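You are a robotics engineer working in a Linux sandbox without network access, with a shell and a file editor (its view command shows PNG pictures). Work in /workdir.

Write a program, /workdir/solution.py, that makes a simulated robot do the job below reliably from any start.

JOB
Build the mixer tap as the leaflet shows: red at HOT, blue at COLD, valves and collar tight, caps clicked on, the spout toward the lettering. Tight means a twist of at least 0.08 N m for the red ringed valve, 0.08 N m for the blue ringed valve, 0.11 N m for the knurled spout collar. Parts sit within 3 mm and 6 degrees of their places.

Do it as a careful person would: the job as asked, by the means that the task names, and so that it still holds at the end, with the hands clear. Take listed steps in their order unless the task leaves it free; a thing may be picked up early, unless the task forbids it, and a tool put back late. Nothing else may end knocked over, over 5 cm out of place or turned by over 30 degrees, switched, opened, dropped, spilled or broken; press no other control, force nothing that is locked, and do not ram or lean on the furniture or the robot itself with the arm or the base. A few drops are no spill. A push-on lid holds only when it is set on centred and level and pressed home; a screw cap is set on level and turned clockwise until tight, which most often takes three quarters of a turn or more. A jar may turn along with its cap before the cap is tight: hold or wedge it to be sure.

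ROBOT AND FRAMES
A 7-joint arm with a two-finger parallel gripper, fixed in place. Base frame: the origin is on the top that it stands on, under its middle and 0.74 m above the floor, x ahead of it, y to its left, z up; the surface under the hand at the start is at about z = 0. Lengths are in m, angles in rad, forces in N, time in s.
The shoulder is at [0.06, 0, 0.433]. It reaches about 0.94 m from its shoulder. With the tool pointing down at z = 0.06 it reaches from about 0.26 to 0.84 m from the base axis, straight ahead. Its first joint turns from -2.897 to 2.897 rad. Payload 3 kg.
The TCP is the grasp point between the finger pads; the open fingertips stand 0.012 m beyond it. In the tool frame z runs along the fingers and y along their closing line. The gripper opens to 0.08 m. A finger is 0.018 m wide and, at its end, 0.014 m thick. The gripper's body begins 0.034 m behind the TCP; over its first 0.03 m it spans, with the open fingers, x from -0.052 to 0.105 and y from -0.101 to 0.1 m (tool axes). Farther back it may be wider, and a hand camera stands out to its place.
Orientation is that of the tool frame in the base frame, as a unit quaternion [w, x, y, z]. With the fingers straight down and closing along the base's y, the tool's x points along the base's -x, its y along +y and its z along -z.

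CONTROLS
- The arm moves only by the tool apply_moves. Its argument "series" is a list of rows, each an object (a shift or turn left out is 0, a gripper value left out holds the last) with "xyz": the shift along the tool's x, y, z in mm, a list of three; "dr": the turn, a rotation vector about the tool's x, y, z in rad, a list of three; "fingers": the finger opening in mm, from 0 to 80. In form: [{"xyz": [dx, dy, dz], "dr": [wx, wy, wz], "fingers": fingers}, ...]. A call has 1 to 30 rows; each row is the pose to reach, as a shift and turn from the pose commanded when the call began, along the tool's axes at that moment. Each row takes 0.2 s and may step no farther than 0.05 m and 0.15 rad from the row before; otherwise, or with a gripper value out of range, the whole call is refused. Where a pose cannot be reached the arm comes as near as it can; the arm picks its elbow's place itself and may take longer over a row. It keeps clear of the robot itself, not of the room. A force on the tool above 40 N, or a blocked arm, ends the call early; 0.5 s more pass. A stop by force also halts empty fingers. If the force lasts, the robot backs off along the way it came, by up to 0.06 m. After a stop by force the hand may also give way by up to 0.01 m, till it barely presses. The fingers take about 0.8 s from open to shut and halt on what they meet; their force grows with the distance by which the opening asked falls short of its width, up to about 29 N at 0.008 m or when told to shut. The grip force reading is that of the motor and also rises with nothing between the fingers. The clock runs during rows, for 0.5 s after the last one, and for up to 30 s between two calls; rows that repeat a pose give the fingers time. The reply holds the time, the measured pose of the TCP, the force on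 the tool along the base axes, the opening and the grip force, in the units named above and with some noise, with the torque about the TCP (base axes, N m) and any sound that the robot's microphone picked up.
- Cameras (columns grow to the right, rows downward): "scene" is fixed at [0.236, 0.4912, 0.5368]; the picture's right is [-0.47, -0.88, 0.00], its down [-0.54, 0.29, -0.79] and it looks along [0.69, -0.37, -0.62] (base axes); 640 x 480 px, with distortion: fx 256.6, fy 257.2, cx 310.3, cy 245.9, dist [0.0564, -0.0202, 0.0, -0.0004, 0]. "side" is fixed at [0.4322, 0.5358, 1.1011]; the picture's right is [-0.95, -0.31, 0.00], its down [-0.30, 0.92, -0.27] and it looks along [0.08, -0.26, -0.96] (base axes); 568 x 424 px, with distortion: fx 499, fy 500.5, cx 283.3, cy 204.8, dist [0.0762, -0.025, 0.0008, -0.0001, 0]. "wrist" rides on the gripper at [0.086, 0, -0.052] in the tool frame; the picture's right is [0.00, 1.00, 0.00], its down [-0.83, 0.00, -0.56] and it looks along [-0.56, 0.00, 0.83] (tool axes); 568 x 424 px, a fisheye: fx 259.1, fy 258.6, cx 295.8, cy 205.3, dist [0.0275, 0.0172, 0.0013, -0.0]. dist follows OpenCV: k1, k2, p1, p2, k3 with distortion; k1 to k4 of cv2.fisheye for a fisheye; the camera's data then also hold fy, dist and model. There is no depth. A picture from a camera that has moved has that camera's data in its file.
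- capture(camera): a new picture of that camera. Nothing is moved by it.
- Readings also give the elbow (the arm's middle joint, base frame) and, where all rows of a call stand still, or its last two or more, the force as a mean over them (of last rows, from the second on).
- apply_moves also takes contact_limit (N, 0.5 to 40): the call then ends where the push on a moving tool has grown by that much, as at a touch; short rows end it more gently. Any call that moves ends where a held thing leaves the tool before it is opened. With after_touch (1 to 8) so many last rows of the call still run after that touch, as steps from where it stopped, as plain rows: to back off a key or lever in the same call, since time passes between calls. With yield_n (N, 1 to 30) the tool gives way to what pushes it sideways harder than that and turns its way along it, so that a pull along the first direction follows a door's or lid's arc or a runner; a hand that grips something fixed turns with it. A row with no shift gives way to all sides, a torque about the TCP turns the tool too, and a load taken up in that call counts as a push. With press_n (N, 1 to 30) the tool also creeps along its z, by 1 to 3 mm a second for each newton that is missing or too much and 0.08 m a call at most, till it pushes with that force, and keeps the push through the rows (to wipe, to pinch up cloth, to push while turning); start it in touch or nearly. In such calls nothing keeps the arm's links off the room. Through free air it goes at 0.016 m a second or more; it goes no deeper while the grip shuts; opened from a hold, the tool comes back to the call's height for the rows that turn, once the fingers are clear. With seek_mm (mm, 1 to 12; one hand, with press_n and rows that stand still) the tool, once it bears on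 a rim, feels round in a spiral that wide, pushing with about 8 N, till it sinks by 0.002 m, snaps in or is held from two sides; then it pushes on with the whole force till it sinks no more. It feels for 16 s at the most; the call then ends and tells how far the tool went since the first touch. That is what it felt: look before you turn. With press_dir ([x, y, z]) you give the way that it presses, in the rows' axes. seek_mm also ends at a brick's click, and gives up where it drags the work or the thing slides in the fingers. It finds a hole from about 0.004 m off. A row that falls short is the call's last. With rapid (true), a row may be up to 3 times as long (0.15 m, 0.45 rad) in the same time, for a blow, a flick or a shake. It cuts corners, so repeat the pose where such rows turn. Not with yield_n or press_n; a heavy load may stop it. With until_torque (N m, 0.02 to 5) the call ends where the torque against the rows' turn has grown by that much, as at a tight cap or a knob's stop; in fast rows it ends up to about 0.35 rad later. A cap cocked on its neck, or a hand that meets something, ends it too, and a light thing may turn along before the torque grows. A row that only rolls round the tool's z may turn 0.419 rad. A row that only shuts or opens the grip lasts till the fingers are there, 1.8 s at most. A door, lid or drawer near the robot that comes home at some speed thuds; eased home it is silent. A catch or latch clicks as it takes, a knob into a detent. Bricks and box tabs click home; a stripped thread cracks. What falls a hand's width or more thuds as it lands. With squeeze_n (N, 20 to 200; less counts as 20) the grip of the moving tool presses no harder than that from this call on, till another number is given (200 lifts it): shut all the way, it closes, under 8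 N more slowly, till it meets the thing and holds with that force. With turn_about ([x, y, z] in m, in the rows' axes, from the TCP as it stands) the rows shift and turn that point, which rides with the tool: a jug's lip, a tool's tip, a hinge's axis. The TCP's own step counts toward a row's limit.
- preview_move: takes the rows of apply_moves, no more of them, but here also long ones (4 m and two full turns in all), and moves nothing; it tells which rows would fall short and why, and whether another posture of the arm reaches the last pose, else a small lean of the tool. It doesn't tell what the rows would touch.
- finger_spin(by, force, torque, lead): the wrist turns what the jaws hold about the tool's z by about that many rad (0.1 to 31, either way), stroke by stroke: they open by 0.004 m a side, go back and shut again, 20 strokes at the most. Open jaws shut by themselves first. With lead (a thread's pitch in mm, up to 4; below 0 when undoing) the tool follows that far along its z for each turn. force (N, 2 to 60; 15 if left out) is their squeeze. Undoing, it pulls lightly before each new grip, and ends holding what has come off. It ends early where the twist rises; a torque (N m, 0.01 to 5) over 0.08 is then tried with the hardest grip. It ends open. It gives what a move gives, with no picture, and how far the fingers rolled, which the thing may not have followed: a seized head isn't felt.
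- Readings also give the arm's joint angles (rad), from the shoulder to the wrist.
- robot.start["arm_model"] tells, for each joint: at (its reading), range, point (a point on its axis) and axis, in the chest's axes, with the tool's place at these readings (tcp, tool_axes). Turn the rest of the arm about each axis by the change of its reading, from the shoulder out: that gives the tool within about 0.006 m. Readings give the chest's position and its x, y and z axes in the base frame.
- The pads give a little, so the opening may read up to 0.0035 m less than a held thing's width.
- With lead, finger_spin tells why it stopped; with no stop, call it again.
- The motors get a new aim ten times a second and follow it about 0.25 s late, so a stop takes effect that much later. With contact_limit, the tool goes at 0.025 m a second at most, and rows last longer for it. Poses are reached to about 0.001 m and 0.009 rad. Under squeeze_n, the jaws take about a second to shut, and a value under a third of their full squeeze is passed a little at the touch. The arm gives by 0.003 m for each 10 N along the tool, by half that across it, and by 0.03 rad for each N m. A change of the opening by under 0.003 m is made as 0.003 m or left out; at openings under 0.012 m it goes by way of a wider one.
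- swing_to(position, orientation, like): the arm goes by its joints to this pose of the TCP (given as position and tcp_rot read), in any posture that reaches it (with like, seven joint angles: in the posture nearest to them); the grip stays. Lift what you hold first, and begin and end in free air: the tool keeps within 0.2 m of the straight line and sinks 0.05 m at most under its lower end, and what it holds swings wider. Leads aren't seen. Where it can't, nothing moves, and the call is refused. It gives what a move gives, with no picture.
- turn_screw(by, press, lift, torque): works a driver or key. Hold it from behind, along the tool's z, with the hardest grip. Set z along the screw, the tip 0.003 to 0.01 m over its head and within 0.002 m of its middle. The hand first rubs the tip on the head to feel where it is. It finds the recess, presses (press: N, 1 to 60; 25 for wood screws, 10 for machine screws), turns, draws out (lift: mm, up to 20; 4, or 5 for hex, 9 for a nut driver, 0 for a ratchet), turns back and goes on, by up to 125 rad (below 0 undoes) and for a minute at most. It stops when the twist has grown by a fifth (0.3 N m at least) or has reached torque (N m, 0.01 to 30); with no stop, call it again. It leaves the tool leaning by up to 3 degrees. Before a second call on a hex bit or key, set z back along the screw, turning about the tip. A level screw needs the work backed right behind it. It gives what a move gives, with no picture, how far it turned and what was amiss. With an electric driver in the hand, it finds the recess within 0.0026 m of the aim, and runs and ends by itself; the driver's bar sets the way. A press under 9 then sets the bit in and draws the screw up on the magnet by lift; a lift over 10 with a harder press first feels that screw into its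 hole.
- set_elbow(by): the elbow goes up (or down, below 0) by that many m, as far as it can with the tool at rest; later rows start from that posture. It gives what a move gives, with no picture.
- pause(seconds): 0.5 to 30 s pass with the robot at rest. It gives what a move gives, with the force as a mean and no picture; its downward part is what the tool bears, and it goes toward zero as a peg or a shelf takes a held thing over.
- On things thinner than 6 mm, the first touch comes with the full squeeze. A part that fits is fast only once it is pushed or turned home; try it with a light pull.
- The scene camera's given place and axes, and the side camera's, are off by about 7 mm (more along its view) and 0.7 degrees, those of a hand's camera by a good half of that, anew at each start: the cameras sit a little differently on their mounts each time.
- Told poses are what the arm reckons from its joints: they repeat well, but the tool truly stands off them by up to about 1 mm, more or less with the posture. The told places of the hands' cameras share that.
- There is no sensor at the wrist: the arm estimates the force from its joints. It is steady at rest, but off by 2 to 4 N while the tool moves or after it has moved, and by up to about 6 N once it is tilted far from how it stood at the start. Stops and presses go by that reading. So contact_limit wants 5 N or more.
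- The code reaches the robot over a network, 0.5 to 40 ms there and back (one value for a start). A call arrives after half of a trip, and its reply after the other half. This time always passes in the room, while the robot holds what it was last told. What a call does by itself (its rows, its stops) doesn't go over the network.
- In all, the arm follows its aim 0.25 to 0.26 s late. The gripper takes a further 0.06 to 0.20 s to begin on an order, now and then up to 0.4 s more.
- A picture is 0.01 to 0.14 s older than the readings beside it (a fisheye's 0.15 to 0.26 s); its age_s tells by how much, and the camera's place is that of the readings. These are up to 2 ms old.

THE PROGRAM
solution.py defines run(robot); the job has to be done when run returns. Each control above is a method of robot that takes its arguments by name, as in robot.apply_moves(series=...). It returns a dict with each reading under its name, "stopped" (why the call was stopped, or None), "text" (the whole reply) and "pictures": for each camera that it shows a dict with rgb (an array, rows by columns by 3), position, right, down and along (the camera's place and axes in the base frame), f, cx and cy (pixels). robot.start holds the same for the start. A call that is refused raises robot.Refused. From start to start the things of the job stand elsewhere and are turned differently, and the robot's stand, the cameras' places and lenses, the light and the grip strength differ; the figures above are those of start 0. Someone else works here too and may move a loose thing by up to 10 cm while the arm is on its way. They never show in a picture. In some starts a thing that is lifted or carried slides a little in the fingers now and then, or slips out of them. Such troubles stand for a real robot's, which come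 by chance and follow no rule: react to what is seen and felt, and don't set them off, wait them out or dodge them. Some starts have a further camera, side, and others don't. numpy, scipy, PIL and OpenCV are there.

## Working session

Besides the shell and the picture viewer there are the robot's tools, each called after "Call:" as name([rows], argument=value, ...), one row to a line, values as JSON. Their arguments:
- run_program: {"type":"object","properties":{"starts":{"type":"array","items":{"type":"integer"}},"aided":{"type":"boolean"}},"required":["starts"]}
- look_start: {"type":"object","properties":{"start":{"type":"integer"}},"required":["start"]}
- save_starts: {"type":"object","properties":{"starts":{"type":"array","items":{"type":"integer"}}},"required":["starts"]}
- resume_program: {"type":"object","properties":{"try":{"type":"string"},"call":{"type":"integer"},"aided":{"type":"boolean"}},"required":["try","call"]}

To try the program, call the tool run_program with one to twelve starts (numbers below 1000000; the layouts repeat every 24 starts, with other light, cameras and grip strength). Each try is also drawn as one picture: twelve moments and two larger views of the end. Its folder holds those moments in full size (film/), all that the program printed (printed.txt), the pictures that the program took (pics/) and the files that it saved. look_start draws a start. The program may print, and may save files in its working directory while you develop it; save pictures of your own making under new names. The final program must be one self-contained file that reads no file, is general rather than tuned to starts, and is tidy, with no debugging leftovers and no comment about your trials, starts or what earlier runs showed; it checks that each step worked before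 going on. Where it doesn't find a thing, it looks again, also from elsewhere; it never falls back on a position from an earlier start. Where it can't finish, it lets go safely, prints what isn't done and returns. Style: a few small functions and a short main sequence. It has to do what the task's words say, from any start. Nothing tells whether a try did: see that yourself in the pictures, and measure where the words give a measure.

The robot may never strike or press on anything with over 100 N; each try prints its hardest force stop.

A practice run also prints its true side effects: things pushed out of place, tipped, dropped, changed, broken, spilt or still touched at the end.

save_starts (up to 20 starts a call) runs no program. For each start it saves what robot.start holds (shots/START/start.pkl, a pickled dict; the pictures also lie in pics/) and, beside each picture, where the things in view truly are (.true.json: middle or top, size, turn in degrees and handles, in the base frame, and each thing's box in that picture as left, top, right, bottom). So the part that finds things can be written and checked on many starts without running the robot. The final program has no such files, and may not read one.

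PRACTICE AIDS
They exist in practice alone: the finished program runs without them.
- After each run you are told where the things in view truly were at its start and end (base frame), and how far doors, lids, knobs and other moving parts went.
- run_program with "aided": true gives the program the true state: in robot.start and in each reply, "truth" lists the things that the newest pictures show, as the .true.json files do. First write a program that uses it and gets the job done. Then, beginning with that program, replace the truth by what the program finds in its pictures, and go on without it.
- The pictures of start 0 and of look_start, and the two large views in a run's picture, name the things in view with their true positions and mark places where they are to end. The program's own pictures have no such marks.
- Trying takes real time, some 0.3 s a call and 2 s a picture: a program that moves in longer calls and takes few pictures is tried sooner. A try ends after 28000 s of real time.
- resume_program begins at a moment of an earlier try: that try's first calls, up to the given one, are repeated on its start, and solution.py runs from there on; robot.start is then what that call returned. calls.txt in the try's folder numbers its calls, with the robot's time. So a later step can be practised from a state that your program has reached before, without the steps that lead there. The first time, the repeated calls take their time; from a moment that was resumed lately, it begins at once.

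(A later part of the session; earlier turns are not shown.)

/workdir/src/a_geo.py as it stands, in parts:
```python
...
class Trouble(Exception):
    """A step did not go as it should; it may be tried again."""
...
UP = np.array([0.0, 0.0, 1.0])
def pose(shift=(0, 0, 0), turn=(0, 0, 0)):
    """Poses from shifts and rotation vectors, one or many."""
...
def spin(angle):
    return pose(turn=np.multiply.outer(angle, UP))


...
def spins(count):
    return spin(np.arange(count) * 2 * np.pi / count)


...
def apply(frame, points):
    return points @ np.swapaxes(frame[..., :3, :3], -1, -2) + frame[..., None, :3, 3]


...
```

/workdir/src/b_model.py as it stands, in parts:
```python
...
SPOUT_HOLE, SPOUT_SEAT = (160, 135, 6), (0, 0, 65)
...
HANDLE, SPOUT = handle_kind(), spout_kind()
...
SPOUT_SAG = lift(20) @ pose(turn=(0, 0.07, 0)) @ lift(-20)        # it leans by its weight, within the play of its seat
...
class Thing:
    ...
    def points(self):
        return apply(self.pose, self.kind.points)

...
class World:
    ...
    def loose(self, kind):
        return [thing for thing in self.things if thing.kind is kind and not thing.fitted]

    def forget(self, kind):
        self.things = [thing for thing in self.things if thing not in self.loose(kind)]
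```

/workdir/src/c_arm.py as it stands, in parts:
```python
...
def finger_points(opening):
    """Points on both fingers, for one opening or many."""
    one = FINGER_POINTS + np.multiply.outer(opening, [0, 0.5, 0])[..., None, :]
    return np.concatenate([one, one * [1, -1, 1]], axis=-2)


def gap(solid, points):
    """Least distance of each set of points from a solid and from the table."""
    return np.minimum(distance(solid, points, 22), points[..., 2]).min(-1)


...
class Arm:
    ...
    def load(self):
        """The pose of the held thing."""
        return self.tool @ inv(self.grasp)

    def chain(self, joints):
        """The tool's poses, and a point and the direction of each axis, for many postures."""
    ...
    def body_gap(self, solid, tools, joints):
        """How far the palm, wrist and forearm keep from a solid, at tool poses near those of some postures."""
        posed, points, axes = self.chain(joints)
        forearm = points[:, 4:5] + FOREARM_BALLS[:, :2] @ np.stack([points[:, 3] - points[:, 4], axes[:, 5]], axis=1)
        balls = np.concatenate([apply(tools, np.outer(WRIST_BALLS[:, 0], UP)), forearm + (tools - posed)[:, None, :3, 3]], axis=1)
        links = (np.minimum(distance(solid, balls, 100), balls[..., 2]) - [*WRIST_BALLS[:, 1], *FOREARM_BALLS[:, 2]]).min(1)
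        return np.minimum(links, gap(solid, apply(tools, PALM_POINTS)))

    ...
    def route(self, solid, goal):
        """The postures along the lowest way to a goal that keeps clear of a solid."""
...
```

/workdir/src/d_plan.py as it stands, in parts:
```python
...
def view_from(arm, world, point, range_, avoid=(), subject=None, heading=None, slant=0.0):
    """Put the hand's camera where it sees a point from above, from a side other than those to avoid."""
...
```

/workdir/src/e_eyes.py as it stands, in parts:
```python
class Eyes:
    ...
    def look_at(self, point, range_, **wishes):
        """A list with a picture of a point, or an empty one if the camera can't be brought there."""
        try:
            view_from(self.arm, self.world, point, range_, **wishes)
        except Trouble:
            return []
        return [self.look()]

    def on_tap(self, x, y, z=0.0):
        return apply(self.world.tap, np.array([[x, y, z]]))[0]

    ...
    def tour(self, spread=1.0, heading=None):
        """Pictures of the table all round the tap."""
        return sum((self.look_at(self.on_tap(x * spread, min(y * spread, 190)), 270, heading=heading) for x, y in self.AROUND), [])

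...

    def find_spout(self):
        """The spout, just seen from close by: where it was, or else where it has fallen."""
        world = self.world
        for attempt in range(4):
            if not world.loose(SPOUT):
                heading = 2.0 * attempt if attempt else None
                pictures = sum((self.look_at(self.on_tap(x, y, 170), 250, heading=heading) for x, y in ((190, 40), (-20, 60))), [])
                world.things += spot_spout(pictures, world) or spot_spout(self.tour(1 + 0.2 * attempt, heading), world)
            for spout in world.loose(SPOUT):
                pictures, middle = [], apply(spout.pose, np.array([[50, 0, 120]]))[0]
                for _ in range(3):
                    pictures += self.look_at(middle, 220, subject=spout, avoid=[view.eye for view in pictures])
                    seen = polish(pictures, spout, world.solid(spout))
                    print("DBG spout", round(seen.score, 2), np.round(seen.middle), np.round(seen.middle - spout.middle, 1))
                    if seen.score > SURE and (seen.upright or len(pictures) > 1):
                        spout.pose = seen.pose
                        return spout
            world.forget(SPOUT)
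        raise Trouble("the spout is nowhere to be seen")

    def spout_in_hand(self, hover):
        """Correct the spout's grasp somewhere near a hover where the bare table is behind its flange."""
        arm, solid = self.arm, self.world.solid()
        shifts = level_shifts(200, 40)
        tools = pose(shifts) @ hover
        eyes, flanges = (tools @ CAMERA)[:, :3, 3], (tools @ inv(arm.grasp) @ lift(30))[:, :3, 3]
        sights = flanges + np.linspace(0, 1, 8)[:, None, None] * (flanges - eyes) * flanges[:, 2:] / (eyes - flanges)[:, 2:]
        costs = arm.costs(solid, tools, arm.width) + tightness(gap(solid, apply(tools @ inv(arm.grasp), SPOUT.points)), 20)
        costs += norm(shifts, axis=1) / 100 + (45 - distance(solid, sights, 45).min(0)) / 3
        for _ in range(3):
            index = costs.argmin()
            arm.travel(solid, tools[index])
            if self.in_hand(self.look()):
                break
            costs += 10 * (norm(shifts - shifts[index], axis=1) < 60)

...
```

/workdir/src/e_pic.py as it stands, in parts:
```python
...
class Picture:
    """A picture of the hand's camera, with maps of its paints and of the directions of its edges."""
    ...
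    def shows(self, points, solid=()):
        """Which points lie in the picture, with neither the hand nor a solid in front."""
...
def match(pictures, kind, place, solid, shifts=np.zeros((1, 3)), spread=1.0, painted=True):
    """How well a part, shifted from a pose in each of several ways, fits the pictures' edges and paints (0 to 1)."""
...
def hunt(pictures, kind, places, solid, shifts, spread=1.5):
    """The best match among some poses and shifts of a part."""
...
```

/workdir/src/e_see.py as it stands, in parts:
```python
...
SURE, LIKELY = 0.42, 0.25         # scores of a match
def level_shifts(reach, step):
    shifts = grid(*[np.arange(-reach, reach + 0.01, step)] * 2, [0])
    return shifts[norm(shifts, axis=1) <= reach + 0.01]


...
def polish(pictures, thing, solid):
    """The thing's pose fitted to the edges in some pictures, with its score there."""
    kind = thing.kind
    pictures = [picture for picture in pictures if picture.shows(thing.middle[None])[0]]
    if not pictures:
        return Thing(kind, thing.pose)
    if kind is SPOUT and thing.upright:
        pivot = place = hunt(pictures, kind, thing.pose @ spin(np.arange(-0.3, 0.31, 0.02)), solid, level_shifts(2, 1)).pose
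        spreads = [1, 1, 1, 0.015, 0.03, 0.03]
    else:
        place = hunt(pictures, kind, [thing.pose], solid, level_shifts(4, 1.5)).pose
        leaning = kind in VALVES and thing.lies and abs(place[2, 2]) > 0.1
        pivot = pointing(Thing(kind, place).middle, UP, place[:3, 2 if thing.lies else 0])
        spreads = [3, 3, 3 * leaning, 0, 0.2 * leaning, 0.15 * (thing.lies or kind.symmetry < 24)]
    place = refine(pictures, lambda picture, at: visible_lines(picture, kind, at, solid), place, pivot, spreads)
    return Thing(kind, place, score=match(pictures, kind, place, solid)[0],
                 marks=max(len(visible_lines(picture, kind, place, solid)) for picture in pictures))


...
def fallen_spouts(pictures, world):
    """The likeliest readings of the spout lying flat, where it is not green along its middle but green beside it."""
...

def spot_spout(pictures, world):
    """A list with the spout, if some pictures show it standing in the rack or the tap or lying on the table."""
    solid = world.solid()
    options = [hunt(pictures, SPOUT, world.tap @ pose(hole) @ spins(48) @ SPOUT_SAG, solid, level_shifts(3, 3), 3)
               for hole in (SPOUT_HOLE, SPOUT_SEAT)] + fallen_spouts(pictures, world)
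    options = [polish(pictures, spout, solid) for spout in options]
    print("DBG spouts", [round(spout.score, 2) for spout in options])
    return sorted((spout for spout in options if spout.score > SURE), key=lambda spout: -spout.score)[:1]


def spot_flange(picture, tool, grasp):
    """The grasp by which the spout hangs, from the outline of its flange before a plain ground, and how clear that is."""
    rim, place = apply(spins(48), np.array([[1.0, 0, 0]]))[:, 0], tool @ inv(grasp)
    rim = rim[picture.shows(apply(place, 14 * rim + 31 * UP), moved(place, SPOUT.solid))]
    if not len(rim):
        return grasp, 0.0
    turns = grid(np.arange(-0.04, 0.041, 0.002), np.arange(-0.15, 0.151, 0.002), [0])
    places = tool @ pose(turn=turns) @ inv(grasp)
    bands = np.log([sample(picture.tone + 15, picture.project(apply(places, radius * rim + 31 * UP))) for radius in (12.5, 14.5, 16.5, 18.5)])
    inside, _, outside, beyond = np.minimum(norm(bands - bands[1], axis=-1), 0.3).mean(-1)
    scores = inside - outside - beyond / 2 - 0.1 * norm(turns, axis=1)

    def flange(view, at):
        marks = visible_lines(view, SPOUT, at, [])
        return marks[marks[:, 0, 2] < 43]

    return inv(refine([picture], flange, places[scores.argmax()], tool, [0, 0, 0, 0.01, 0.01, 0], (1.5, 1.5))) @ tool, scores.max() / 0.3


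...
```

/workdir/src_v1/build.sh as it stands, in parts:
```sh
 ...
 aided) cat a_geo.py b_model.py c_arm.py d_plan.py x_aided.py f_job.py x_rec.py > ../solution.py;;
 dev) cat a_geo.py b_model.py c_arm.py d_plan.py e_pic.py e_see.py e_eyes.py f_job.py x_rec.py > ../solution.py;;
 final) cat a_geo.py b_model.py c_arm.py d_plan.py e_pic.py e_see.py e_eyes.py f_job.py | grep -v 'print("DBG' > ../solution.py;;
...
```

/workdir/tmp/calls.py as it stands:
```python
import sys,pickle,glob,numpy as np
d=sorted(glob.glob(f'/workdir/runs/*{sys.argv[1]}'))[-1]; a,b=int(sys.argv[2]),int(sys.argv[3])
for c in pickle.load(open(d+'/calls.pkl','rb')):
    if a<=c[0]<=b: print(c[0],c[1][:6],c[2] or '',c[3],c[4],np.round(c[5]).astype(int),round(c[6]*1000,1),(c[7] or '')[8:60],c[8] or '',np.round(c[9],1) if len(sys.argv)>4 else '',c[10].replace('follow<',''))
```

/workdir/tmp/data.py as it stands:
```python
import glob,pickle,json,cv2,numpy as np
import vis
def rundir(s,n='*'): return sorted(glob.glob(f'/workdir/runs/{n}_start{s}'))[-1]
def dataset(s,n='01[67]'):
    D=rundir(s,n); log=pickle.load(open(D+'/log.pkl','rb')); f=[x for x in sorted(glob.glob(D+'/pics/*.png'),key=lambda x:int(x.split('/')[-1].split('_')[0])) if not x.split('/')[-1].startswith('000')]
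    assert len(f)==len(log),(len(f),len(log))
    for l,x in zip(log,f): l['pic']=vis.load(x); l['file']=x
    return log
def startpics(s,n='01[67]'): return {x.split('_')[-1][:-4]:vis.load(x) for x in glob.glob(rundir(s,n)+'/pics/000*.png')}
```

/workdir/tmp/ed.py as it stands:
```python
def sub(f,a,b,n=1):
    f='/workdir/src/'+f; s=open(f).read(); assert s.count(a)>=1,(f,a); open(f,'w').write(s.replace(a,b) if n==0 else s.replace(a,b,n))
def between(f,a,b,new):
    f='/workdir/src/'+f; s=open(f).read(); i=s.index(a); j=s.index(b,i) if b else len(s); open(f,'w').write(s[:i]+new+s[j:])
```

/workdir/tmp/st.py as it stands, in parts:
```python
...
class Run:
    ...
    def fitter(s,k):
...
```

```bash
cd /workdir; ls runs | tail -20; cat tmp/st.py tmp/ed.py tmp/c5_tail.py; for s in 212 214 219; do echo == $s; head -c 3500 runs/044_start$s/log.txt | tail -c 2600; done
```

```text
043_start200
043_start201
043_start202
043_start203
043_start204
043_start205
043_start206
043_start207
043_start208
043_start209
043_start210
043_start211
044_start212
044_start213
044_start214
044_start215
044_start216
044_start217
044_start218
044_start219
from vt import *
import vt, glob, re
vt.load_src('e_see','e_eyes','f_job'); from vt import *
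KIND={k.name:k for k in NAMES.values()}
def pose_of(t):
    p=np.array(t['centre'])*1000; a=np.radians(t['yaw']); k=NAMES.get(t['name'])
    if k is SPOUT: return pose([*p[:2],t['foot_top_z'][0]*1000+1],(a-np.pi/2)*UP)@pose((-56,0,0))
    if t['tilt']>30:
        u=np.radians(t['tilt']); d=np.array([np.sin(a)*np.sin(u),-np.cos(a)*np.sin(u),np.cos(u)]); return pointing(p-k.height/2*d,d,UP)
    return pose([*p[:2],t['foot_top_z'][0]*1000],a*UP)
class Run:
    def __init__(s,name):
        s.dir=sorted(glob.glob(f'/workdir/runs/*{name}'))[-1]; s.start=int(s.dir.split('start')[-1])
        s.log=pickle.load(open(s.dir+'/log.pkl','rb'))
        f=[x for x in sorted(glob.glob(s.dir+'/pics/*wrist.png'),key=lambda x:int(x.split('/')[-1].split('_')[0])) if not x.split('/')[-1].startswith('000')]
        s.files=f[-len(s.log):] if len(f)>=len(s.log) else f+[None]*(len(s.log)-len(f))
    def pic(s,k):
        st=s.log[k]['state']; return Picture(vis.load(s.files[k]),st['mount'],st['green'],st['width'])
    def fitter(s,k):
        st=s.log[k]['state']
        start=pickle.load(open(s.dir+'/start.pkl','rb')) if glob.glob(s.dir+'/start.pkl') else pickle.load(open(f'/workdir/shots/{s.start%24}/start.pkl','rb'))
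        F=Fitter.__new__(Fitter); F.robot=types.SimpleNamespace(start=start); F.arm=a=Arm(F.robot); F.world=w=World()
        F.eyes=E=Eyes.__new__(Eyes); E.arm,E.world,E.mount,E.green=a,w,st['mount'],st['green']
        w.tap,w.leaflet=st['tap'],st['leaflet']; w.things=[Thing(KIND[n],p,f,sc) for n,p,f,sc in st['things']]
        a.tool,a.joints,a.width,a.grasp=st['tool'],st['joints'],st['width'],st['grasp']
        if st['held']: a.held=Thing(KIND[st['held']],a.load); a.held_width=a.width
        return F
    def truth(s,k): return {t['name']:t for t in s.log[k]['truth'] or []}
def desc(r):
    return 'inf' if not r.grasp else f"{r.cost:.1f}(w{r.grasp.width:.0f} o{r.opening:.0f} t{np.degrees(np.arccos(min(1,-r.tool[2,2]))):.0f})"
STEP={str(s):s for g in STAGES for s in g}
def sub(f,a,b,n=1):
    f='/workdir/src/'+f; s=open(f).read(); assert s.count(a)>=1,(f,a); open(f,'w').write(s.replace(a,b) if n==0 else s.replace(a,b,n))
def between(f,a,b,new):
    f='/workdir/src/'+f; s=open(f).read(); i=s.index(a); j=s.index(b,i) if b else len(s); open(f,'w').write(s[:i]+new+s[j:])

def run(robot):
    F=Fitter(robot); a,w,E=F.arm,F.world,F.eyes
    E.find_all(); step=STAGES[-1][0]
    rng=np.random.default_rng(int(abs(a.zero).sum()*1e5))
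    F.build(list(STAGES[4])); F.build(list(STAGES[5]))
    sp=E.find_spout(); F.take(sp,F.picking(step,sp))
    spots=apply(w.tap,grid(np.arange(-400,401,40),np.arange(-300,100,40),[0]))
    room=distance(w.solid(),spots+10*UP,200); order=np.argsort(abs(norm(spots,axis=1)-560)/3-room)
    opts=[]
    for s in spots[order[:3]]:
        for yaw in range(6):
            r=best_reach(a,w.solid(),Thing(SPOUT,pose(s+3*UP,yaw*UP)),[Grasp(a.grasp,22)],110,True)
            opts.append((r.cost+3*rng.random(),r))
    r=min(opts,key=lambda o:o[0])[1]
    a.travel(w.solid(),r.hover); a.line(r.tool); a.line(r.tool@pose((0,30,0),(0.15,0,0))); a.held=None; a.fingers(80); a.line(lift(60)@a.tool); a.wait(3)
    F.build([step]); print('built')
== 212
  0.2] [-0.1 -0.3 -0. ]
DBG aim [0.  0.3 0.1]
DBG foot [-0.6  0.  30.5] tilt 1 [ 0.9  0.4 -0.1  2.5  0.1  0.3 -1.1]
DBG event apply_moves call 66 109.0 None stopped in row 8: it sank and bears again, or is held from two sides; the commanded pose i [400. 320.  94.]
DBG seek [ 0.5 -1.8  0.2] stopped in row 8: it sank and bears again, or is held from two sides; the commanded pose is now the measured one
[17]DBG hand 0.6 [-0.2 -0.  -0.1] [-0.  -0.5 -0. ]
[18]DBG aim [0.  0.3 0.2]
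DBG height 0.0 0.74
DBG == collar 114.6
[19]DBG found collar 0.68 [740. 292.  16.] 0
DBG plan 0.2 inf
[20]DBG refit collar 0.71 [-0.2 -0.1  0. ]
DBG grip collar 41.3 42 cost 0.2 tilt 0 [ 0.4  1.3 -0.   1.1  0.   0.8 -2. ]
[21]DBG hand 0.64 [ 0.5 -0.2 -0.6] [-0.1 -0.3 -0. ]
[22]DBG hand 0.65 [ 0.3  0.2 -0.2] [0.2 0.2 0. ]
DBG aim [0.1 0.1 0.2]
DBG foot [0.4 0.  0.3] tilt 0 [ 0.9  0.5 -0.1  2.4  0.3  0.2 -1. ]
[23]DBG hand 0.67 [-0.   0.4 -0.1] [-0.3 -0.   0. ]
[24]DBG aim [0.1 0.2 0.4]
DBG spin 0.2 18.553 8 the twist at the wrist rose to the torque asked for 68.2 [ 1.   0.5 -0.2  2.4  0.4  0.2  1.1]
[25]DBG aim [0.1 0.5 0.1]
DBG height 0.0 0.71
[26]DBG spout 0.53 [606. 456. 136.] [ 3.1 -0.  -3.7]
[27]DBG refit spout 0.59 [ 1.4  0.1 -2.2]
DBG grip spout 20.7 22 cost 0.9 tilt 21 [ 0.7  1.  -0.1  1.1  0.3  1.4  0.5]
DBG event apply_moves call 124 258.2 thud  [600.  -7. 196.]
DBG event apply_moves call 125 259.1 thud  [600.  -6. 256.]
DBG == spout 263.7
[28][29]DBG spouts [np.float64(0.32), np.float64(0.49), np.float64(0.32), np.float64(0.0), np.float64(0.09)]
[30]DBG spout 0.55 [350. 327. 195.] [ 1.9 -4.4  0.4]
DBG swivel 90.1 [-5.3  2.1 -0.3] [  3.2   2.1 -90.1]
[31]DBG refit spout 0.51 [-2.6  0.8 -1. ]
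DBG grip spout 0.0 22 cost 0.1 tilt 4 [ 1.   0.  -0.1  2.6 -0.2  0.5  0.9]
Trying again: the fingers did not get round the spout
DBG == spout 295.2
[32]DBG spout 0.52 [350. 325. 195.] [ 2.1 -2.8  0.5]
DBG swivel 88.4 [-3.9  1.4 -0.9] [  3.4   1.8 -88.4]
[33]DBG refit spout 0.52 [-1.7  0.2 -0.8]
DBG grip spout 0.0 22 cost 0.1 tilt 4 [ 1.   0.  -0.1  2.6 -0.1  0.5  0.9]
Trying again: the fingers did not get round the spout
DBG == spout 314.2
[34]DBG spout 0.55 [350. 324. 194.] [ 2.5 -2.   0.4]
DBG swivel 90.1 [-1.5  0.2 -2.1] [  2.5   1.4 -90.1]
[35]DBG refit spout 0.44 [ 0.8  1.  -0.2]
DBG grip spout 0.0 22 cost 0.1 tilt 3 [ 1.   0.  -0.1  2.6 -0.1  0.5  0.9]
Trying again: the fingers did not get round the spout
DBG == spout 331.4
[36]DBG spout 0.54 [354. 324. 194.] [ 2.8 -1.1  0. ]
DBG swivel 90.0 [-1.5  4.2 -2.1] [  2.6   1.5 -90. ]
[37]DBG refit spout 0.43 [ 2.   0.8 -0. ]
DBG grip sp== 214
-0.1] [ 0.  -0.6 -0. ]
DBG aim [-0.   0.   0.1]
DBG foot [ 0.4  0.2 31.2] tilt 2 [ 0.3  0.5 -0.1  2.4  0.2  0.3  0.8]
DBG event apply_moves call 75 124.7 None stopped in row 8: it sank and bears again, or is held from two sides; the commanded pose i [544.  94.  94.]
DBG seek [-3.2  1.2  0.8] stopped in row 8: it sank and bears again, or is held from two sides; the commanded pose is now the measured one
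[17]DBG hand 0.6 [-0.   0.1 -0. ] [-0.  -0.2  0. ]
[18]DBG aim [-0.1 -0.2  0.2]
DBG height 0.0 0.74
DBG == collar 130.3
[19]DBG found collar 0.65 [ 363. -119.   16.] 0
DBG plan 0.2 inf
[20]DBG refit collar 0.73 [-0.1 -0.1  0. ]
DBG grip collar 41.3 42 cost 0.2 tilt 0 [-0.4  0.7  0.   2.7  0.  -0.3 -0.1]
[21]DBG hand 0.64 [ 0.1 -0.6 -0.2] [ 0.2 -0.2  0. ]
[22]DBG hand 0.65 [ 0.1  0.1 -0.1] [ 0.1 -0.1  0. ]
DBG aim [-0.  -0.1  0.1]
DBG foot [-0.2  0.2  0.4] tilt 1 [ 0.   0.6  0.1  2.3 -0.2  0.2  0.3]
[23]DBG hand 0.63 [ 0.2 -0.1  0.1] [0.3 0.1 0. ]
[24]DBG aim [-0.2 -0.3  0.2]
DBG spin 0.2 17.977 7 None 68.7 [ 0.7  0.6 -0.4  2.3  0.7  0.3  2. ]
DBG spin 0.2 1.117 3 the twist at the wrist rose to the torque asked for 68.4 [ 0.5  0.6 -0.2  2.3  0.5  0.3  1.1]
[25]DBG aim [-0.3  0.2  0.5]
DBG height 0.0 0.69
[26]DBG spout 0.52 [ 494. -150.  136.] [-1.  -2.6 -3.1]
[27]DBG refit spout 0.6 [-2.7 -1.8 -2.4]
DBG grip spout 20.7 22 cost 0.7 tilt 12 [ 0.2  0.3 -0.5  2.5  0.8  0.4  1.3]
DBG event apply_moves call 136 288.2 thud  [485. 332. 194.]
DBG == spout 293.7
[28][29]DBG spouts [np.float64(0.36), np.float64(0.41), np.float64(0.14)]
[30][31][32][33][34][35]DBG spouts [np.float64(0.33), np.float64(0.13), np.float64(0.33), np.float64(0.31), np.float64(0.3)]
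[36][37]DBG spouts [np.float64(0.36), 0.0, np.float64(0.15)]
[38][39][40]DBG elbow 283 75
[41][42][43]DBG spouts [np.float64(0.31), 0.0, np.float64(0.27), np.float64(0.31), np.float64(0.22)]
[44][45]DBG spouts [np.float64(0.36), np.float64(0.45), np.float64(0.28), np.float64(0.27), np.float64(0.29)]
[46]DBG spout 0.55 [512.  60. 197.] [-6.4  8.8  0.6]
DBG swivel -90.2 [ 3.1 -3.4  0.3] [-2.6  0.7 90.2]
[47]DBG refit spout 0.49 [-1.4 -1.2 -0.3]
DBG grip spout 0.0 22 cost 0.1 tilt 3 [-0.1  0.1  0.3  2.5  0.1  0.5 -0.7]
Trying again: the fingers did not get round the spout
DBG == spout 441.2
[48]DBG spout 0.54 [511.  62. 197.] [ 0.1  2.9 -0. ]
DBG swivel -90.1 [ 6.4 -3.5 -0.1] [-3.   0.2 90.1]
[49]DBG refit spout 0.53 [ 0.2 -1.9 -0.4]
DBG grip spout 0.0 22 cost 0.1 tilt 3 [-0.1  0.1  0.2  2.5  0.1  0.5 -0.7]
Trying again: the fingers did not get round the spout
DBG == spout 458.6
[50]DBG spout 0.55 [512.  64. 197.] [0== 219
ght 0.5 0.71
DBG == collar 107.8
[17]DBG gone collar [ 122. -215.   16.] 0.02
DBG found collar 0.02 [ 122. -215.   16.] 0
[18][19][20][21][22][23][24]DBG new collar [ 170. -302.   16.] 0.71
DBG new shroud [  89. -318.   16.] 0.67
[25][26]DBG found collar 0.73 [ 170. -302.   16.] 0
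DBG plan 0.6 inf
[27]DBG refit collar 0.72 [-0.  -0.2  0. ]
DBG grip collar 40.7 42 cost 0.6 tilt 0 [-0.9  0.8 -0.4  2.6 -1.  -0.4  0.2]
[28]DBG hand 0.64 [ 1.  -0.8 -0.4] [-0.  -0.1  0. ]
[29]DBG hand 0.66 [0.4 0.1 2.6] [-0.2  0.6  0. ]
DBG aim [-0.1 -0.2 -0.1]
DBG foot [-0.7 -0.   0.9] tilt 0 [-0.7  0.5  0.1  2.4 -0.2  0.2 -0.7]
[30]DBG hand 0.66 [-0.1  0.1  0.3] [-0.1 -0.3  0. ]
[31]DBG aim [-0.2 -0.6  0.5]
DBG spin 0.2 18.85 7 None 69.6 [ 0.   0.6 -0.5  2.3  0.9  0.4  1.9]
DBG spin 0.2 0.279 2 the twist at the wrist rose to the torque asked for 70.0 [ 0.6  1.  -1.   2.3  1.4  0.8 -0.7]
[32]DBG aim [0.5 0.4 0.3]
DBG height 0.5 0.65
DBG elbow 126 59
[33]DBG spout 0.51 [ 241. -402.  139.] [-4.2  2.8 -0.9]
DBG unwind [ 0.92  0.19 -1.91  2.55  0.3   0.67 -1.63]
[34]DBG refit spout 0.57 [-0.3 -3.2 -2.5]
DBG grip spout 20.6 22 cost 0.9 tilt 11 [-0.8  0.2 -0.3  2.6  0.7  0.4  1.4]
DBG == spout 377.4
[35][36]DBG spouts [np.float64(0.34), np.float64(0.47), np.float64(0.0)]
[37]DBG spout 0.38 [ 393. -268.  193.] [ 2.5 10.7  0.2]
[38]DBG spout 0.33 [ 394. -268.  193.] [ 2.8 10.6  0.2]
[39]DBG spout 0.3 [ 393. -269.  193.] [ 2.5 10.4 -0.5]
[40][41]DBG spouts [np.float64(0.34), np.float64(0.47), np.float64(0.0)]
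[42]DBG spout 0.35 [ 396. -288.  194.] [ 3.6 -8.9  0.6]
[43]DBG spout 0.3 [ 395. -289.  194.] [ 2.9 -9.6  0.5]
[44]DBG spout 0.32 [ 395. -289.  193.] [ 2.5 -9.2 -0. ]
[45][46]DBG spouts [np.float64(0.39), np.float64(0.45), np.float64(0.52), np.float64(0.45), np.float64(0.43)]
[47]DBG spout 0.57 [618. -29.  12.] [1.  2.8 0. ]
DBG elbow 110 52
[48]DBG spout 0.58 [618. -30.  12.] [1.2 2.7 0. ]
DBG swivel -162.0 [325.3 -54.5 -51. ] [ -18.8 -118.7  116.6]
[49]DBG refit spout 0.0 [0. 0. 0.]
Trying again: the spout is not where it was
DBG == spout 476.0
[50]DBG spout 0.6 [623. -31.  12.] [ 4.4 -1.4  0. ]
[51]DBG spout 0.62 [622. -31.  12.] [ 4.2 -1.4  0. ]
DBG swivel -162.3 [323.4 -58.4 -51. ] [ -18.5 -118.8  116.7]
[52]DBG refit spout 0.0 [0. 0. 0.]
Trying again: the spout is not where it was
DBG == spout 498.8
[53]DBG spout 0.62 [622. -31.  12.] [-0.2  0.   0. ]
[54]DBG spout 0.63 [622. -31.  12.] [-0.4 -0.   0. ]
DBG swivel -162.3 [323.3 -57.9 -51. ] [ -18.5 -118.8  116.8]
[55]DBG refit spout 0.0 [0. 0. 0.]
Trying again: the spout is not where it was
DBG == spout 521.7
[56]DBG spout 
```

```bash
cd /workdir/tmp; cat vt.py | head -40; cat > t26.py <<'E'
from st import *
# per-picture scores: true spout in rack vs. false one in the empty tap
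for name in ['044_start212','044_start214','044_start219','044_start216']:
    R=Run(name); F=R.fitter(14); w=F.world; st=R.log[14]['state']
    w.things=[t for t in w.things if t.kind is not SPOUT and t.fitted]
    solid=w.solid(); out=[]
    for k in range(0,12):
        try:
            s=R.log[k]['state']; P=Picture(vis.load(R.files[k]),st['mount'],st['green'],s['width'])
        except Exception as e: continue
        t=Thing(SPOUT,w.tap@pose(SPOUT_HOLE)@SPOUT_SAG)
        a=polish([P],t,solid); d=P.eye-t.middle
        fs=[polish([P],Thing(SPOUT,w.tap@pose(SPOUT_SEAT)@spin(y)@SPOUT_SAG),solid) for y in (0,np.pi)]
        d2=(inv(w.tap)@np.r_[P.eye,1])[:3]
        print(name[-3:],k,'true %.2f n%d dist %.0f slant %.2f'%(a.score,a.marks,norm(d),np.arccos(d[2]/norm(d))),'| eye',np.round(d2),'false',[('%.2f'%f.score,f.marks) for f in fs])
E
python3 t26.py
```

```text
import sys,time,types,pickle
sys.path.insert(0,'/workdir/tmp')
import data,vis,lay
def load_src(*names):
    exec(''.join(open(f'/workdir/src/{n}.py').read() for n in names),globals())
load_src('a_geo','b_model','c_arm','d_plan','e_pic')
NAMES={'red ringed valve':RED_VALVE,'blue ringed valve':BLUE_VALVE,'valve shroud':SHROUD,'cross handle':HANDLE,'red handle cap':RED_CAP,'blue handle cap':BLUE_CAP,'spout bush':BUSH,'knurled spout collar':COLLAR,'swan neck spout':SPOUT}
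def true_tap(s):
    c,R,yaw,T=lay.layout(s%24); return pose(np.round(c*100)*10,np.round(yaw/(np.pi/4))*np.pi/4*UP)
def overlay(pic,marks,c,size=80,px=240,text=''):
    f=dict(pic.lens); f['position']=pic.eye/1000; f['right'],f['down'],f['along']=pic.pose[:3,:3].T
    al=c-pic.eye; al/=norm(al); ex=np.cross(al,UP); ex=ex/norm(ex) if norm(ex)>.2 else f['right']; ey=np.cross(al,ex)
    im=vis.warp(f,c/1000,ex,ey,size/1000*1.0001,size/1000*1.0001,size/px/1000).copy()
    if len(marks):
      d=marks[:,0]-pic.eye; q=pic.eye+d*((c-pic.eye)@al/(d@al))[:,None]-c
      for u,v in zip(q@ex,q@ey): cv2.circle(im,(int((u/size*px+px/2-.5)*8),int((v/size*px+px/2-.5)*8)),5,(0,255,255),-1,cv2.LINE_AA,3)
    cv2.putText(im,text,(3,14),0,.45,(255,255,0),1,cv2.LINE_AA); return im
212 0 true 0.48 n188 dist 441 slant 0.92 | eye [-70. -74. 402.] false [('0.23', 281), ('0.34', 220)]
212 1 true 0.00 n100 dist 267 slant 1.20 | eye [-17.  37. 234.] false [('0.28', 143), ('0.00', 100)]
212 2 true 0.00 n100 dist 324 slant 1.26 | eye [-72.  14. 234.] false [('0.00', 100), ('0.21', 142)]
212 3 true 0.00 n100 dist 228 slant 1.13 | eye [ 56.   0. 233.] false [('0.43', 124), ('0.00', 100)]
212 4 true 0.00 n100 dist 240 slant 1.15 | eye [ 20.  29. 234.] false [('0.00', 100), ('0.31', 153)]
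212 5 true 0.00 n100 dist 473 slant 1.28 | eye [-241.  132.  274.] false [('0.00', 100), ('0.00', 100)]
212 6 true 0.00 n100 dist 442 slant 1.15 | eye [-186.   71.  317.] false [('0.00', 100), ('0.00', 100)]
212 7 true 0.00 n100 dist 335 slant 1.20 | eye [  90. -153.  258.] false [('0.00', 100), ('0.00', 100)]
212 8 true 0.00 n100 dist 302 slant 1.10 | eye [ 298. -119.  274.] false [('0.15', 141), ('0.00', 100)]
212 9 true 0.62 n210 dist 165 slant 0.58 | eye [301. 119. 274.] false [('0.00', 100), ('0.00', 100)]
212 10 true 0.00 n100 dist 234 slant 0.95 | eye [ 30. 189. 273.] false [('0.00', 100), ('0.00', 100)]
212 11 true 0.00 n100 dist 371 slant 1.49 | eye [ -28. -147.  165.] false [('0.00', 100), ('0.00', 100)]
214 0 true 0.52 n260 dist 283 slant 0.52 | eye [329.  57. 381.] false [('0.20', 264), ('0.15', 265)]
214 1 true 0.00 n100 dist 272 slant 1.24 | eye [ -7.   0. 224.] false [('0.56', 117), ('0.00', 100)]
214 2 true 0.00 n100 dist 295 slant 1.26 | eye [-36.   2. 225.] false [('0.00', 100), ('0.50', 66)]
214 3 true 0.00 n100 dist 198 slant 1.11 | eye [ 68.  31. 224.] false [('0.00', 136), ('0.00', 100)]
214 4 true 0.00 n100 dist 259 slant 1.22 | eye [-10.  35. 224.] false [('0.25', 131), ('0.00', 100)]
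214 5 true 0.00 n100 dist 522 slant 1.32 | eye [-294.  131.  265.] false [('0.00', 100), ('0.00', 100)]
214 6 true 0.00 n100 dist 579 slant 1.35 | eye [-294. -117.  263.] false [('0.00', 100), ('0.00', 100)]
214 7 true 0.00 n100 dist 385 slant 1.23 | eye [   3. -162.  264.] false [('0.00', 100), ('0.00', 100)]
214 8 true 0.00 n100 dist 325 slant 1.16 | eye [ 290. -153.  265.] false [('0.00', 100), ('0.00', 100)]
214 9 true 0.49 n188 dist 148 slant 0.50 | eye [268.  92. 265.] false [('0.00', 100), ('0.00', 100)]
214 10 true 0.00 n100 dist 250 slant 1.04 | eye [ -2. 162. 263.] false [('0.00', 100), ('0.00', 100)]
214 11 true 0.00 n100 dist 441 slant 1.52 | eye [ -87. -188.  158.] false [('0.00', 100), ('0.00', 100)]
219 0 true 0.00 n100 dist 380 slant 0.74 | eye [ 65. -76. 415.] false [('0.32', 220), ('0.25', 262)]
219 1 true 0.00 n100 dist 269 slant 1.23 | eye [ -6.   6. 226.] false [('0.59', 106), ('0.00', 100)]
219 2 true 0.00 n100 dist 294 slant 1.26 | eye [-37.   7. 226.] false [('0.00', 100), ('0.46', 46)]
219 3 true 0.00 n100 dist 199 slant 1.10 | eye [ 67.  32. 226.] false [('0.13', 129), ('0.00', 100)]
219 4 true 0.00 n100 dist 258 slant 1.21 | eye [ -9.  35. 226.] false [('0.27', 133), ('0.00', 100)]
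219 5 true 0.00 n100 dist 520 slant 1.32 | eye [-292.  132.  265.] false [('0.00', 100), ('0.00', 100)]
219 6 true 0.00 n100 dist 580 slant 1.35 | eye [-294. -117.  266.] false [('0.00', 100), ('0.00', 100)]
219 7 true 0.00 n100 dist 385 slant 1.23 | eye [  13. -168.  264.] false [('0.00', 100), ('0.00', 100)]
219 8 true 0.00 n100 dist 362 slant 0.31 | eye [271.  43. 482.] false [('0.31', 177), ('0.00', 100)]
219 9 true 0.51 n116 dist 154 slant 0.57 | eye [294. 128. 266.] false [('0.00', 256), ('0.00', 271)]
219 10 true 0.58 n144 dist 259 slant 1.05 | eye [  2. 215. 265.] false [('0.00', 140), ('0.00', 132)]
219 11 true 0.00 n100 dist 508 slant 1.53 | eye [-210. -148.  159.] false [('0.00', 100), ('0.00', 100)]
216 0 true 0.38 n183 dist 462 slant 1.09 | eye [  56. -244.  348.] false [('0.12', 221), ('0.00', 178)]
216 1 true 0.00 n100 dist 273 slant 1.21 | eye [ -8.   5. 232.] false [('0.53', 114), ('0.00', 100)]
216 2 true 0.00 n100 dist 293 slant 1.24 | eye [-34.   6. 232.] false [('0.00', 100), ('0.48', 68)]
216 3 true 0.00 n100 dist 198 slant 1.07 | eye [ 71.  34. 231.] false [('0.12', 130), ('0.00', 100)]
216 4 true 0.00 n100 dist 258 slant 1.19 | eye [ -8.  40. 231.] false [('0.25', 147), ('0.00', 100)]
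216 5 true 0.00 n100 dist 524 slant 1.31 | eye [-295.  135.  271.] false [('0.00', 100), ('0.00', 100)]
216 6 true 0.00 n100 dist 589 slant 1.34 | eye [-299. -126.  270.] false [('0.00', 100), ('0.00', 100)]
216 7 true 0.00 n100 dist 402 slant 1.23 | eye [ -18. -166.  271.] false [('0.00', 100), ('0.00', 100)]
216 8 true 0.00 n100 dist 320 slant 1.14 | eye [ 293. -144.  271.] false [('0.00', 100), ('0.00', 100)]
216 9 true 0.50 n206 dist 161 slant 0.58 | eye [295. 106. 271.] false [('0.12', 121), ('0.00', 100)]
216 10 true 0.00 n100 dist 244 slant 0.98 | eye [ 23. 208. 272.] false [('0.00', 133), ('0.00', 100)]
216 11 true 0.00 n100 dist 340 slant 1.49 | eye [   9. -137.  163.] false [('0.00', 100), ('0.00', 100)]
```

```bash
cd /workdir/tmp; cat > e1.py <<'E'
from ed import *
between('e_eyes.py','    def find_spout(self):','    def spout_in_hand','''    def spout_guesses(self):
        """Where the spout may be: where it was, or else where it seems to have fallen."""
        yield from self.world.loose(SPOUT)
        for attempt in range(3):
            heading = 2.0 * attempt if attempt else None
            near = sum((self.look_at(self.on_tap(x, y, 170), 250, heading=heading) for x, y in ((190, 40), (-20, 60))), [])
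            yield from spot_spout(near, self.world)
            yield from spot_spout(self.tour(1 + 0.2 * attempt, heading), self.world)

    def find_spout(self):
        """The spout, just seen from above and from aside."""
        world = self.world
        for spout in self.spout_guesses():
            world.forget(SPOUT)
            solid, middle = world.solid(), apply(spout.pose, np.array([[50, 0, 120]]))[0]
            world.things.append(spout)
            above = self.look_at(middle, 220, subject=spout)
            avoid = [middle + 180 * UP + side * spout.pose[:3, 0] for side in (-124, 0, 124)]
            for _ in range(2):
                aside = self.look_at(middle, 220, subject=spout, slant=0.6, avoid=avoid)
                seen = polish(above + aside, spout, solid)
                print("DBG spout", round(seen.score, 2), [round(match([p], SPOUT, seen.pose, solid)[0], 2) for p in above + aside], np.round(seen.middle), np.round(seen.middle - spout.middle, 1))
                if min(seen.score, match(aside, SPOUT, seen.pose, solid)[0] + 0.03) > SURE:
                    spout.pose = seen.pose
                    return spout
                avoid += [view.eye for view in aside]
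            world.forget(SPOUT)
        raise Trouble("the spout is nowhere to be seen")

''')
sub('e_see.py','''    pictures = [picture for picture in pictures if picture.shows(thing.middle[None])[0]]''','''    pictures = [picture for picture in pictures if picture.shows(thing.points[::5]).mean() > 0.4]''')
between('e_see.py','def spot_spout','def spot_flange','''def spot_spout(pictures, world):
    """The spout as some pictures may show it: standing in the rack or the tap, or lying on the table."""
    solid = world.solid()
    options = [polish(pictures, hunt(pictures, SPOUT, world.tap @ pose(hole) @ spins(48) @ SPOUT_SAG, solid, level_shifts(3, 3), 3), solid)
               for hole in (SPOUT_HOLE, SPOUT_SEAT)]
    options += sorted((polish(pictures, spout, solid) for spout in fallen_spouts(pictures, world)), key=lambda spout: spout.score)[-1:]
    print("DBG spouts", [round(spout.score, 2) for spout in options])
    return sorted((spout for spout in options if spout.score > SURE - 0.04), key=lambda spout: -spout.score)


''')
E
python3 e1.py; python3 calls.py 044_start216 186 200; grep -n "" ../runs/044_start216/log.txt | tail -32 | cut -c1-170
```

```text
186 apply_  7 [583.5 193.9 241.6] [ 2  3 -4] 20.8    do<pass_through<travel
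187 pause {'seconds': 0.5} 0 [583.4 194.  241.9] [ 2  3 -4] 20.8    do<wait<look<spout_in_hand
189 apply_  1 [582.4 194.6 241.7] [ 3  4 -3] 20.8    do<pass_through<travel
190 pause {'seconds': 0.5} 0 [582.5 194.5 241.9] [ 3  4 -3] 20.8    do<wait<look<insert
192 apply_ {'contact_limit': 12} 1 [582.6 194.5 224.1] [ 4  3 -1] 20.8    do<line<settle
193 apply_ {'contact_limit': 6} 13 [582.6 194.4 189.8] [ 3  3 -1] 20.8 in row 13: the force on the tool changed by as much    do<line<lower
194 apply_ {'contact_limit': 6} 2 [582.8 194.4 189.8] [ 3  4 -1] 20.8 in row 2: the force on the tool changed by as much a   do<line<lower
195 apply_  2 [582.9 194.4 189.7] [ 4  4 -2] 38.7    do<fingers<let_go<stand_spout
196 apply_  2 [624.9 157.9 190. ] [ 4  3 -3] 38.7    do<line<let_go
197 apply_  19 [611.6 219.  194. ] [ 1  2 -2] 80.0 in row 9: the force on the tool passed its limit at    do<pass_through<travel
198 apply_  19 [594.7 301.6 347.8] [ 1  1 -2] 79.7    do<pass_through<travel
199 pause {'seconds': 0.5} 0 [595.  301.3 348. ] [ 1  0 -1] 79.7    do<wait<look<look_at
40:[25]DBG aim [-0.2 -0.1  0.4]
41:DBG spin 0.2 18.012 8 the twist at the wrist rose to the torque asked for 69.2 [ 0.6  0.7 -0.2  2.1  0.4  0.4  1.2]
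42:[26]DBG aim [ 0.5 -0.4  0.5]
43:DBG height 0.0 0.67
44:[27]DBG spout 0.51 [531. -45. 137.] [ 0.4 -3.7 -2.3]
45:[28]DBG refit spout 0.58 [-1.2 -2.  -2.3]
46:DBG grip spout 20.8 22 cost 1.2 tilt 21 [ 0.3  0.3 -0.4  2.5  1.2  0.4  1.2]
47:DBG == spout 292.9
48:[29][30]DBG spouts [np.float64(0.32), np.float64(0.38), np.float64(0.36), np.float64(0.35), np.float64(0.31)]
49:[31][32][33][34][35][36]DBG spouts [np.float64(0.36), 0.0, np.float64(0.65), np.float64(0.59), np.float64(0.59)]
50:[37]DBG spout 0.61 [544. 550.  12.] [1.2 1.8 0. ]
51:[38]DBG spout 0.63 [544. 551.  12.] [1.5 2.2 0. ]
52:DBG swivel 168.4 [290.2 -84.7 -51. ] [ -12.5  122.2 -120.1]
53:[39]DBG refit spout 0.59 [-2.5  1.7  0. ]
54:DBG grip spout 20.8 22 cost 12.7 tilt 1 [ 0.9  1.2 -0.   1.2  0.1  0.7 -0.1]
55:[40]DBG hand 0.55 [-0.2 -0.8 -0.1] [-0.2 -0.1  0.3]
56:[41]DBG aim [0. 0. 0.]
57:DBG foot [ 0.3  0.1 -0.2] tilt 90 [-0.2  1.2  0.4  1.2  0.6  2.  -2.4]
58:DBG event apply_moves call 197 394.2 None stopped in row 9: the force on the tool passed its limit at 51 N (the readings are from af [612. 219. 194.]
59:DBG spout 0.0 [613. 237. 195.] [0. 0. 0.]
60:[42]DBG spout 0.53 [615. 237. 194.] [ 1.2 -0.5 -1.2]
61:DBG swivel 88.2 [-0.9  2.9 -0.3] [  3.2   4.4 -88.1]
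62:[43]DBG refit spout 0.61 [ 1.8  1.1 -1.4]
63:DBG grip spout 20.5 22 cost 0.2 tilt 5 [ 0.4  0.4 -0.   1.9 -0.   0.8 -0.4]
64:[44]DBG spout 0.54 [578. 251. 191.] [ 0.3 -0.7 -2. ]
65:DBG swivel 43.8 [-2.3  2.7 -2.5] [  2.    5.2 -43.8]
66:[45]DBG refit spout 0.62 [ 0.1  3.  -1.2]
67:DBG grip spout 20.8 22 cost 0.1 tilt 6 [ 0.4  0.4  0.1  2.1 -0.2  0.8 -1. ]
68:[46]DBG spout 0.59 [542. 236. 189.] [ 2.  -1.4 -0.6]
69:DBG swivel 0.1 [-3.8 -0.6 -4. ] [-0.4  5.7 -0. ]
70:built
71:DBG end [('shroud', 0, -178.0, 0), ('handle', 0, 49.0, 0), ('shroud', 0, -147.0, 0), ('handle', 0, 45.0, 0), ('bush', 1, 8.0, 50), ('spout', 4, -135.0, 57), ('valve', 
```

```bash
cd /workdir/tmp; cat > t27.py <<'E'
from st import *
R=Run('044_start216'); F=R.fitter(41); a,w=F.arm,F.world
calls=pickle.load(open(R.dir+'/calls.pkl','rb')); c={x[0]:x for x in calls}
for k in (196,197,198): print(k,c[k][4],np.round(c[k][9],2),c[k][7])
sp=a.held; a.held=None
j=np.array(c[196][9]); a.joints=j; a.tool=a.chain(j[None])[0][0]; a.width=38.7
sp.pose=R.fitter(42).world.loose(SPOUT)[0].pose; w.things.append(sp)
print(np.round(a.tool,2)); print(np.round(sp.pose,2))
def trav(solid,goal,fingers=None):
    path=a.route(solid,goal); tools=a.chain(path)[0]
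    for k in range(0,len(path),6):
        print(k,np.round(tools[k,:3,3]),np.round(tools[k,:3,2],2),np.round(path[k],2),'body %.0f f38 %.0f f80 %.0f'%(a.body_gap(solid,tools[k:k+1],path[k:k+1])[0],gap(solid,apply(tools[k],finger_points(38))),gap(solid,apply(tools[k],finger_points(80)))))
a.travel=trav
view_from(a,w,apply(sp.pose,np.array([[50,0,120]]))[0],220,subject=sp)
E
python3 t27.py
```

```text
196 [624.9 157.9 190. ] [-0.22  1.38  0.39  0.88  0.62  2.13 -2.33] None
197 [611.6 219.  194. ] [ 0.02  1.01  0.24  1.24  0.39  1.74 -2.09] stopped in row 9: the force on the tool passed its limit at 51 N (the readings are from after the stop); the commanded pose is now the measured one
198 [594.7 301.6 347.8] [ 0.35  0.29  0.18  1.91 -0.06  0.95 -1.4 ] None
[[ 1.0000e-02 -6.5000e-01 -7.6000e-01  6.2456e+02]
 [-0.0000e+00 -7.6000e-01  6.5000e-01  1.5811e+02]
 [-1.0000e+00 -0.0000e+00 -1.0000e-02  1.9051e+02]
 [ 0.0000e+00  0.0000e+00  0.0000e+00  1.0000e+00]]
[[ 6.5000e-01 -7.6000e-01  5.0000e-02  5.7873e+02]
 [ 7.5000e-01  6.6000e-01  5.0000e-02  1.9732e+02]
 [-7.0000e-02 -0.0000e+00  1.0000e+00  6.5050e+01]
 [ 0.0000e+00  0.0000e+00  0.0000e+00  1.0000e+00]]
0 [625. 158. 191.] [-0.76  0.65 -0.01] [-0.22  1.38  0.39  0.88  0.62  2.13 -2.33] body -35 f38 22 f80 22
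6 [624. 169. 190.] [-0.77  0.63 -0.06] [-0.19  1.35  0.37  0.91  0.6   2.09 -2.3 ] body -21 f38 22 f80 22
12 [620. 197. 191.] [-0.79  0.57 -0.21] [-0.12  1.24  0.34  1.02  0.54  1.97 -2.22] body 22 f38 7 f80 18
18 [617. 219. 194.] [-0.79  0.49 -0.37] [-0.05  1.12  0.3   1.12  0.48  1.85 -2.13] body 22 f38 -7 f80 -4
24 [614. 236. 200.] [-0.76  0.4  -0.52] [ 0.03  1.01  0.26  1.23  0.42  1.73 -2.04] body 4 f38 -5 f80 -6
30 [612. 249. 210.] [-0.7   0.31 -0.65] [ 0.1   0.9   0.22  1.33  0.35  1.61 -1.95] body -5 f38 -6 f80 -6
36 [611. 259. 226.] [-0.61  0.22 -0.76] [ 0.17  0.79  0.18  1.44  0.29  1.49 -1.86] body -6 f38 -6 f80 -6
42 [610. 268. 246.] [-0.5   0.13 -0.86] [ 0.25  0.68  0.14  1.54  0.23  1.38 -1.77] body 9 f38 -7 f80 -5
48 [609. 276. 270.] [-0.37  0.07 -0.93] [ 0.32  0.57  0.1   1.65  0.17  1.26 -1.69] body 22 f38 5 f80 4
54 [605. 285. 297.] [-0.24  0.02 -0.97] [ 0.39  0.46  0.06  1.75  0.1   1.14 -1.6 ] body 22 f38 22 f80 22
60 [599. 294. 327.] [-0.09  0.   -1.  ] [ 0.46  0.35  0.03  1.86  0.04  1.02 -1.51] body 22 f38 22 f80 22
66 [592. 301. 348.] [ 0. -0. -1.] [ 0.51  0.27 -0.    1.93 -0.    0.94 -1.45] body 22 f38 22 f80 22
```

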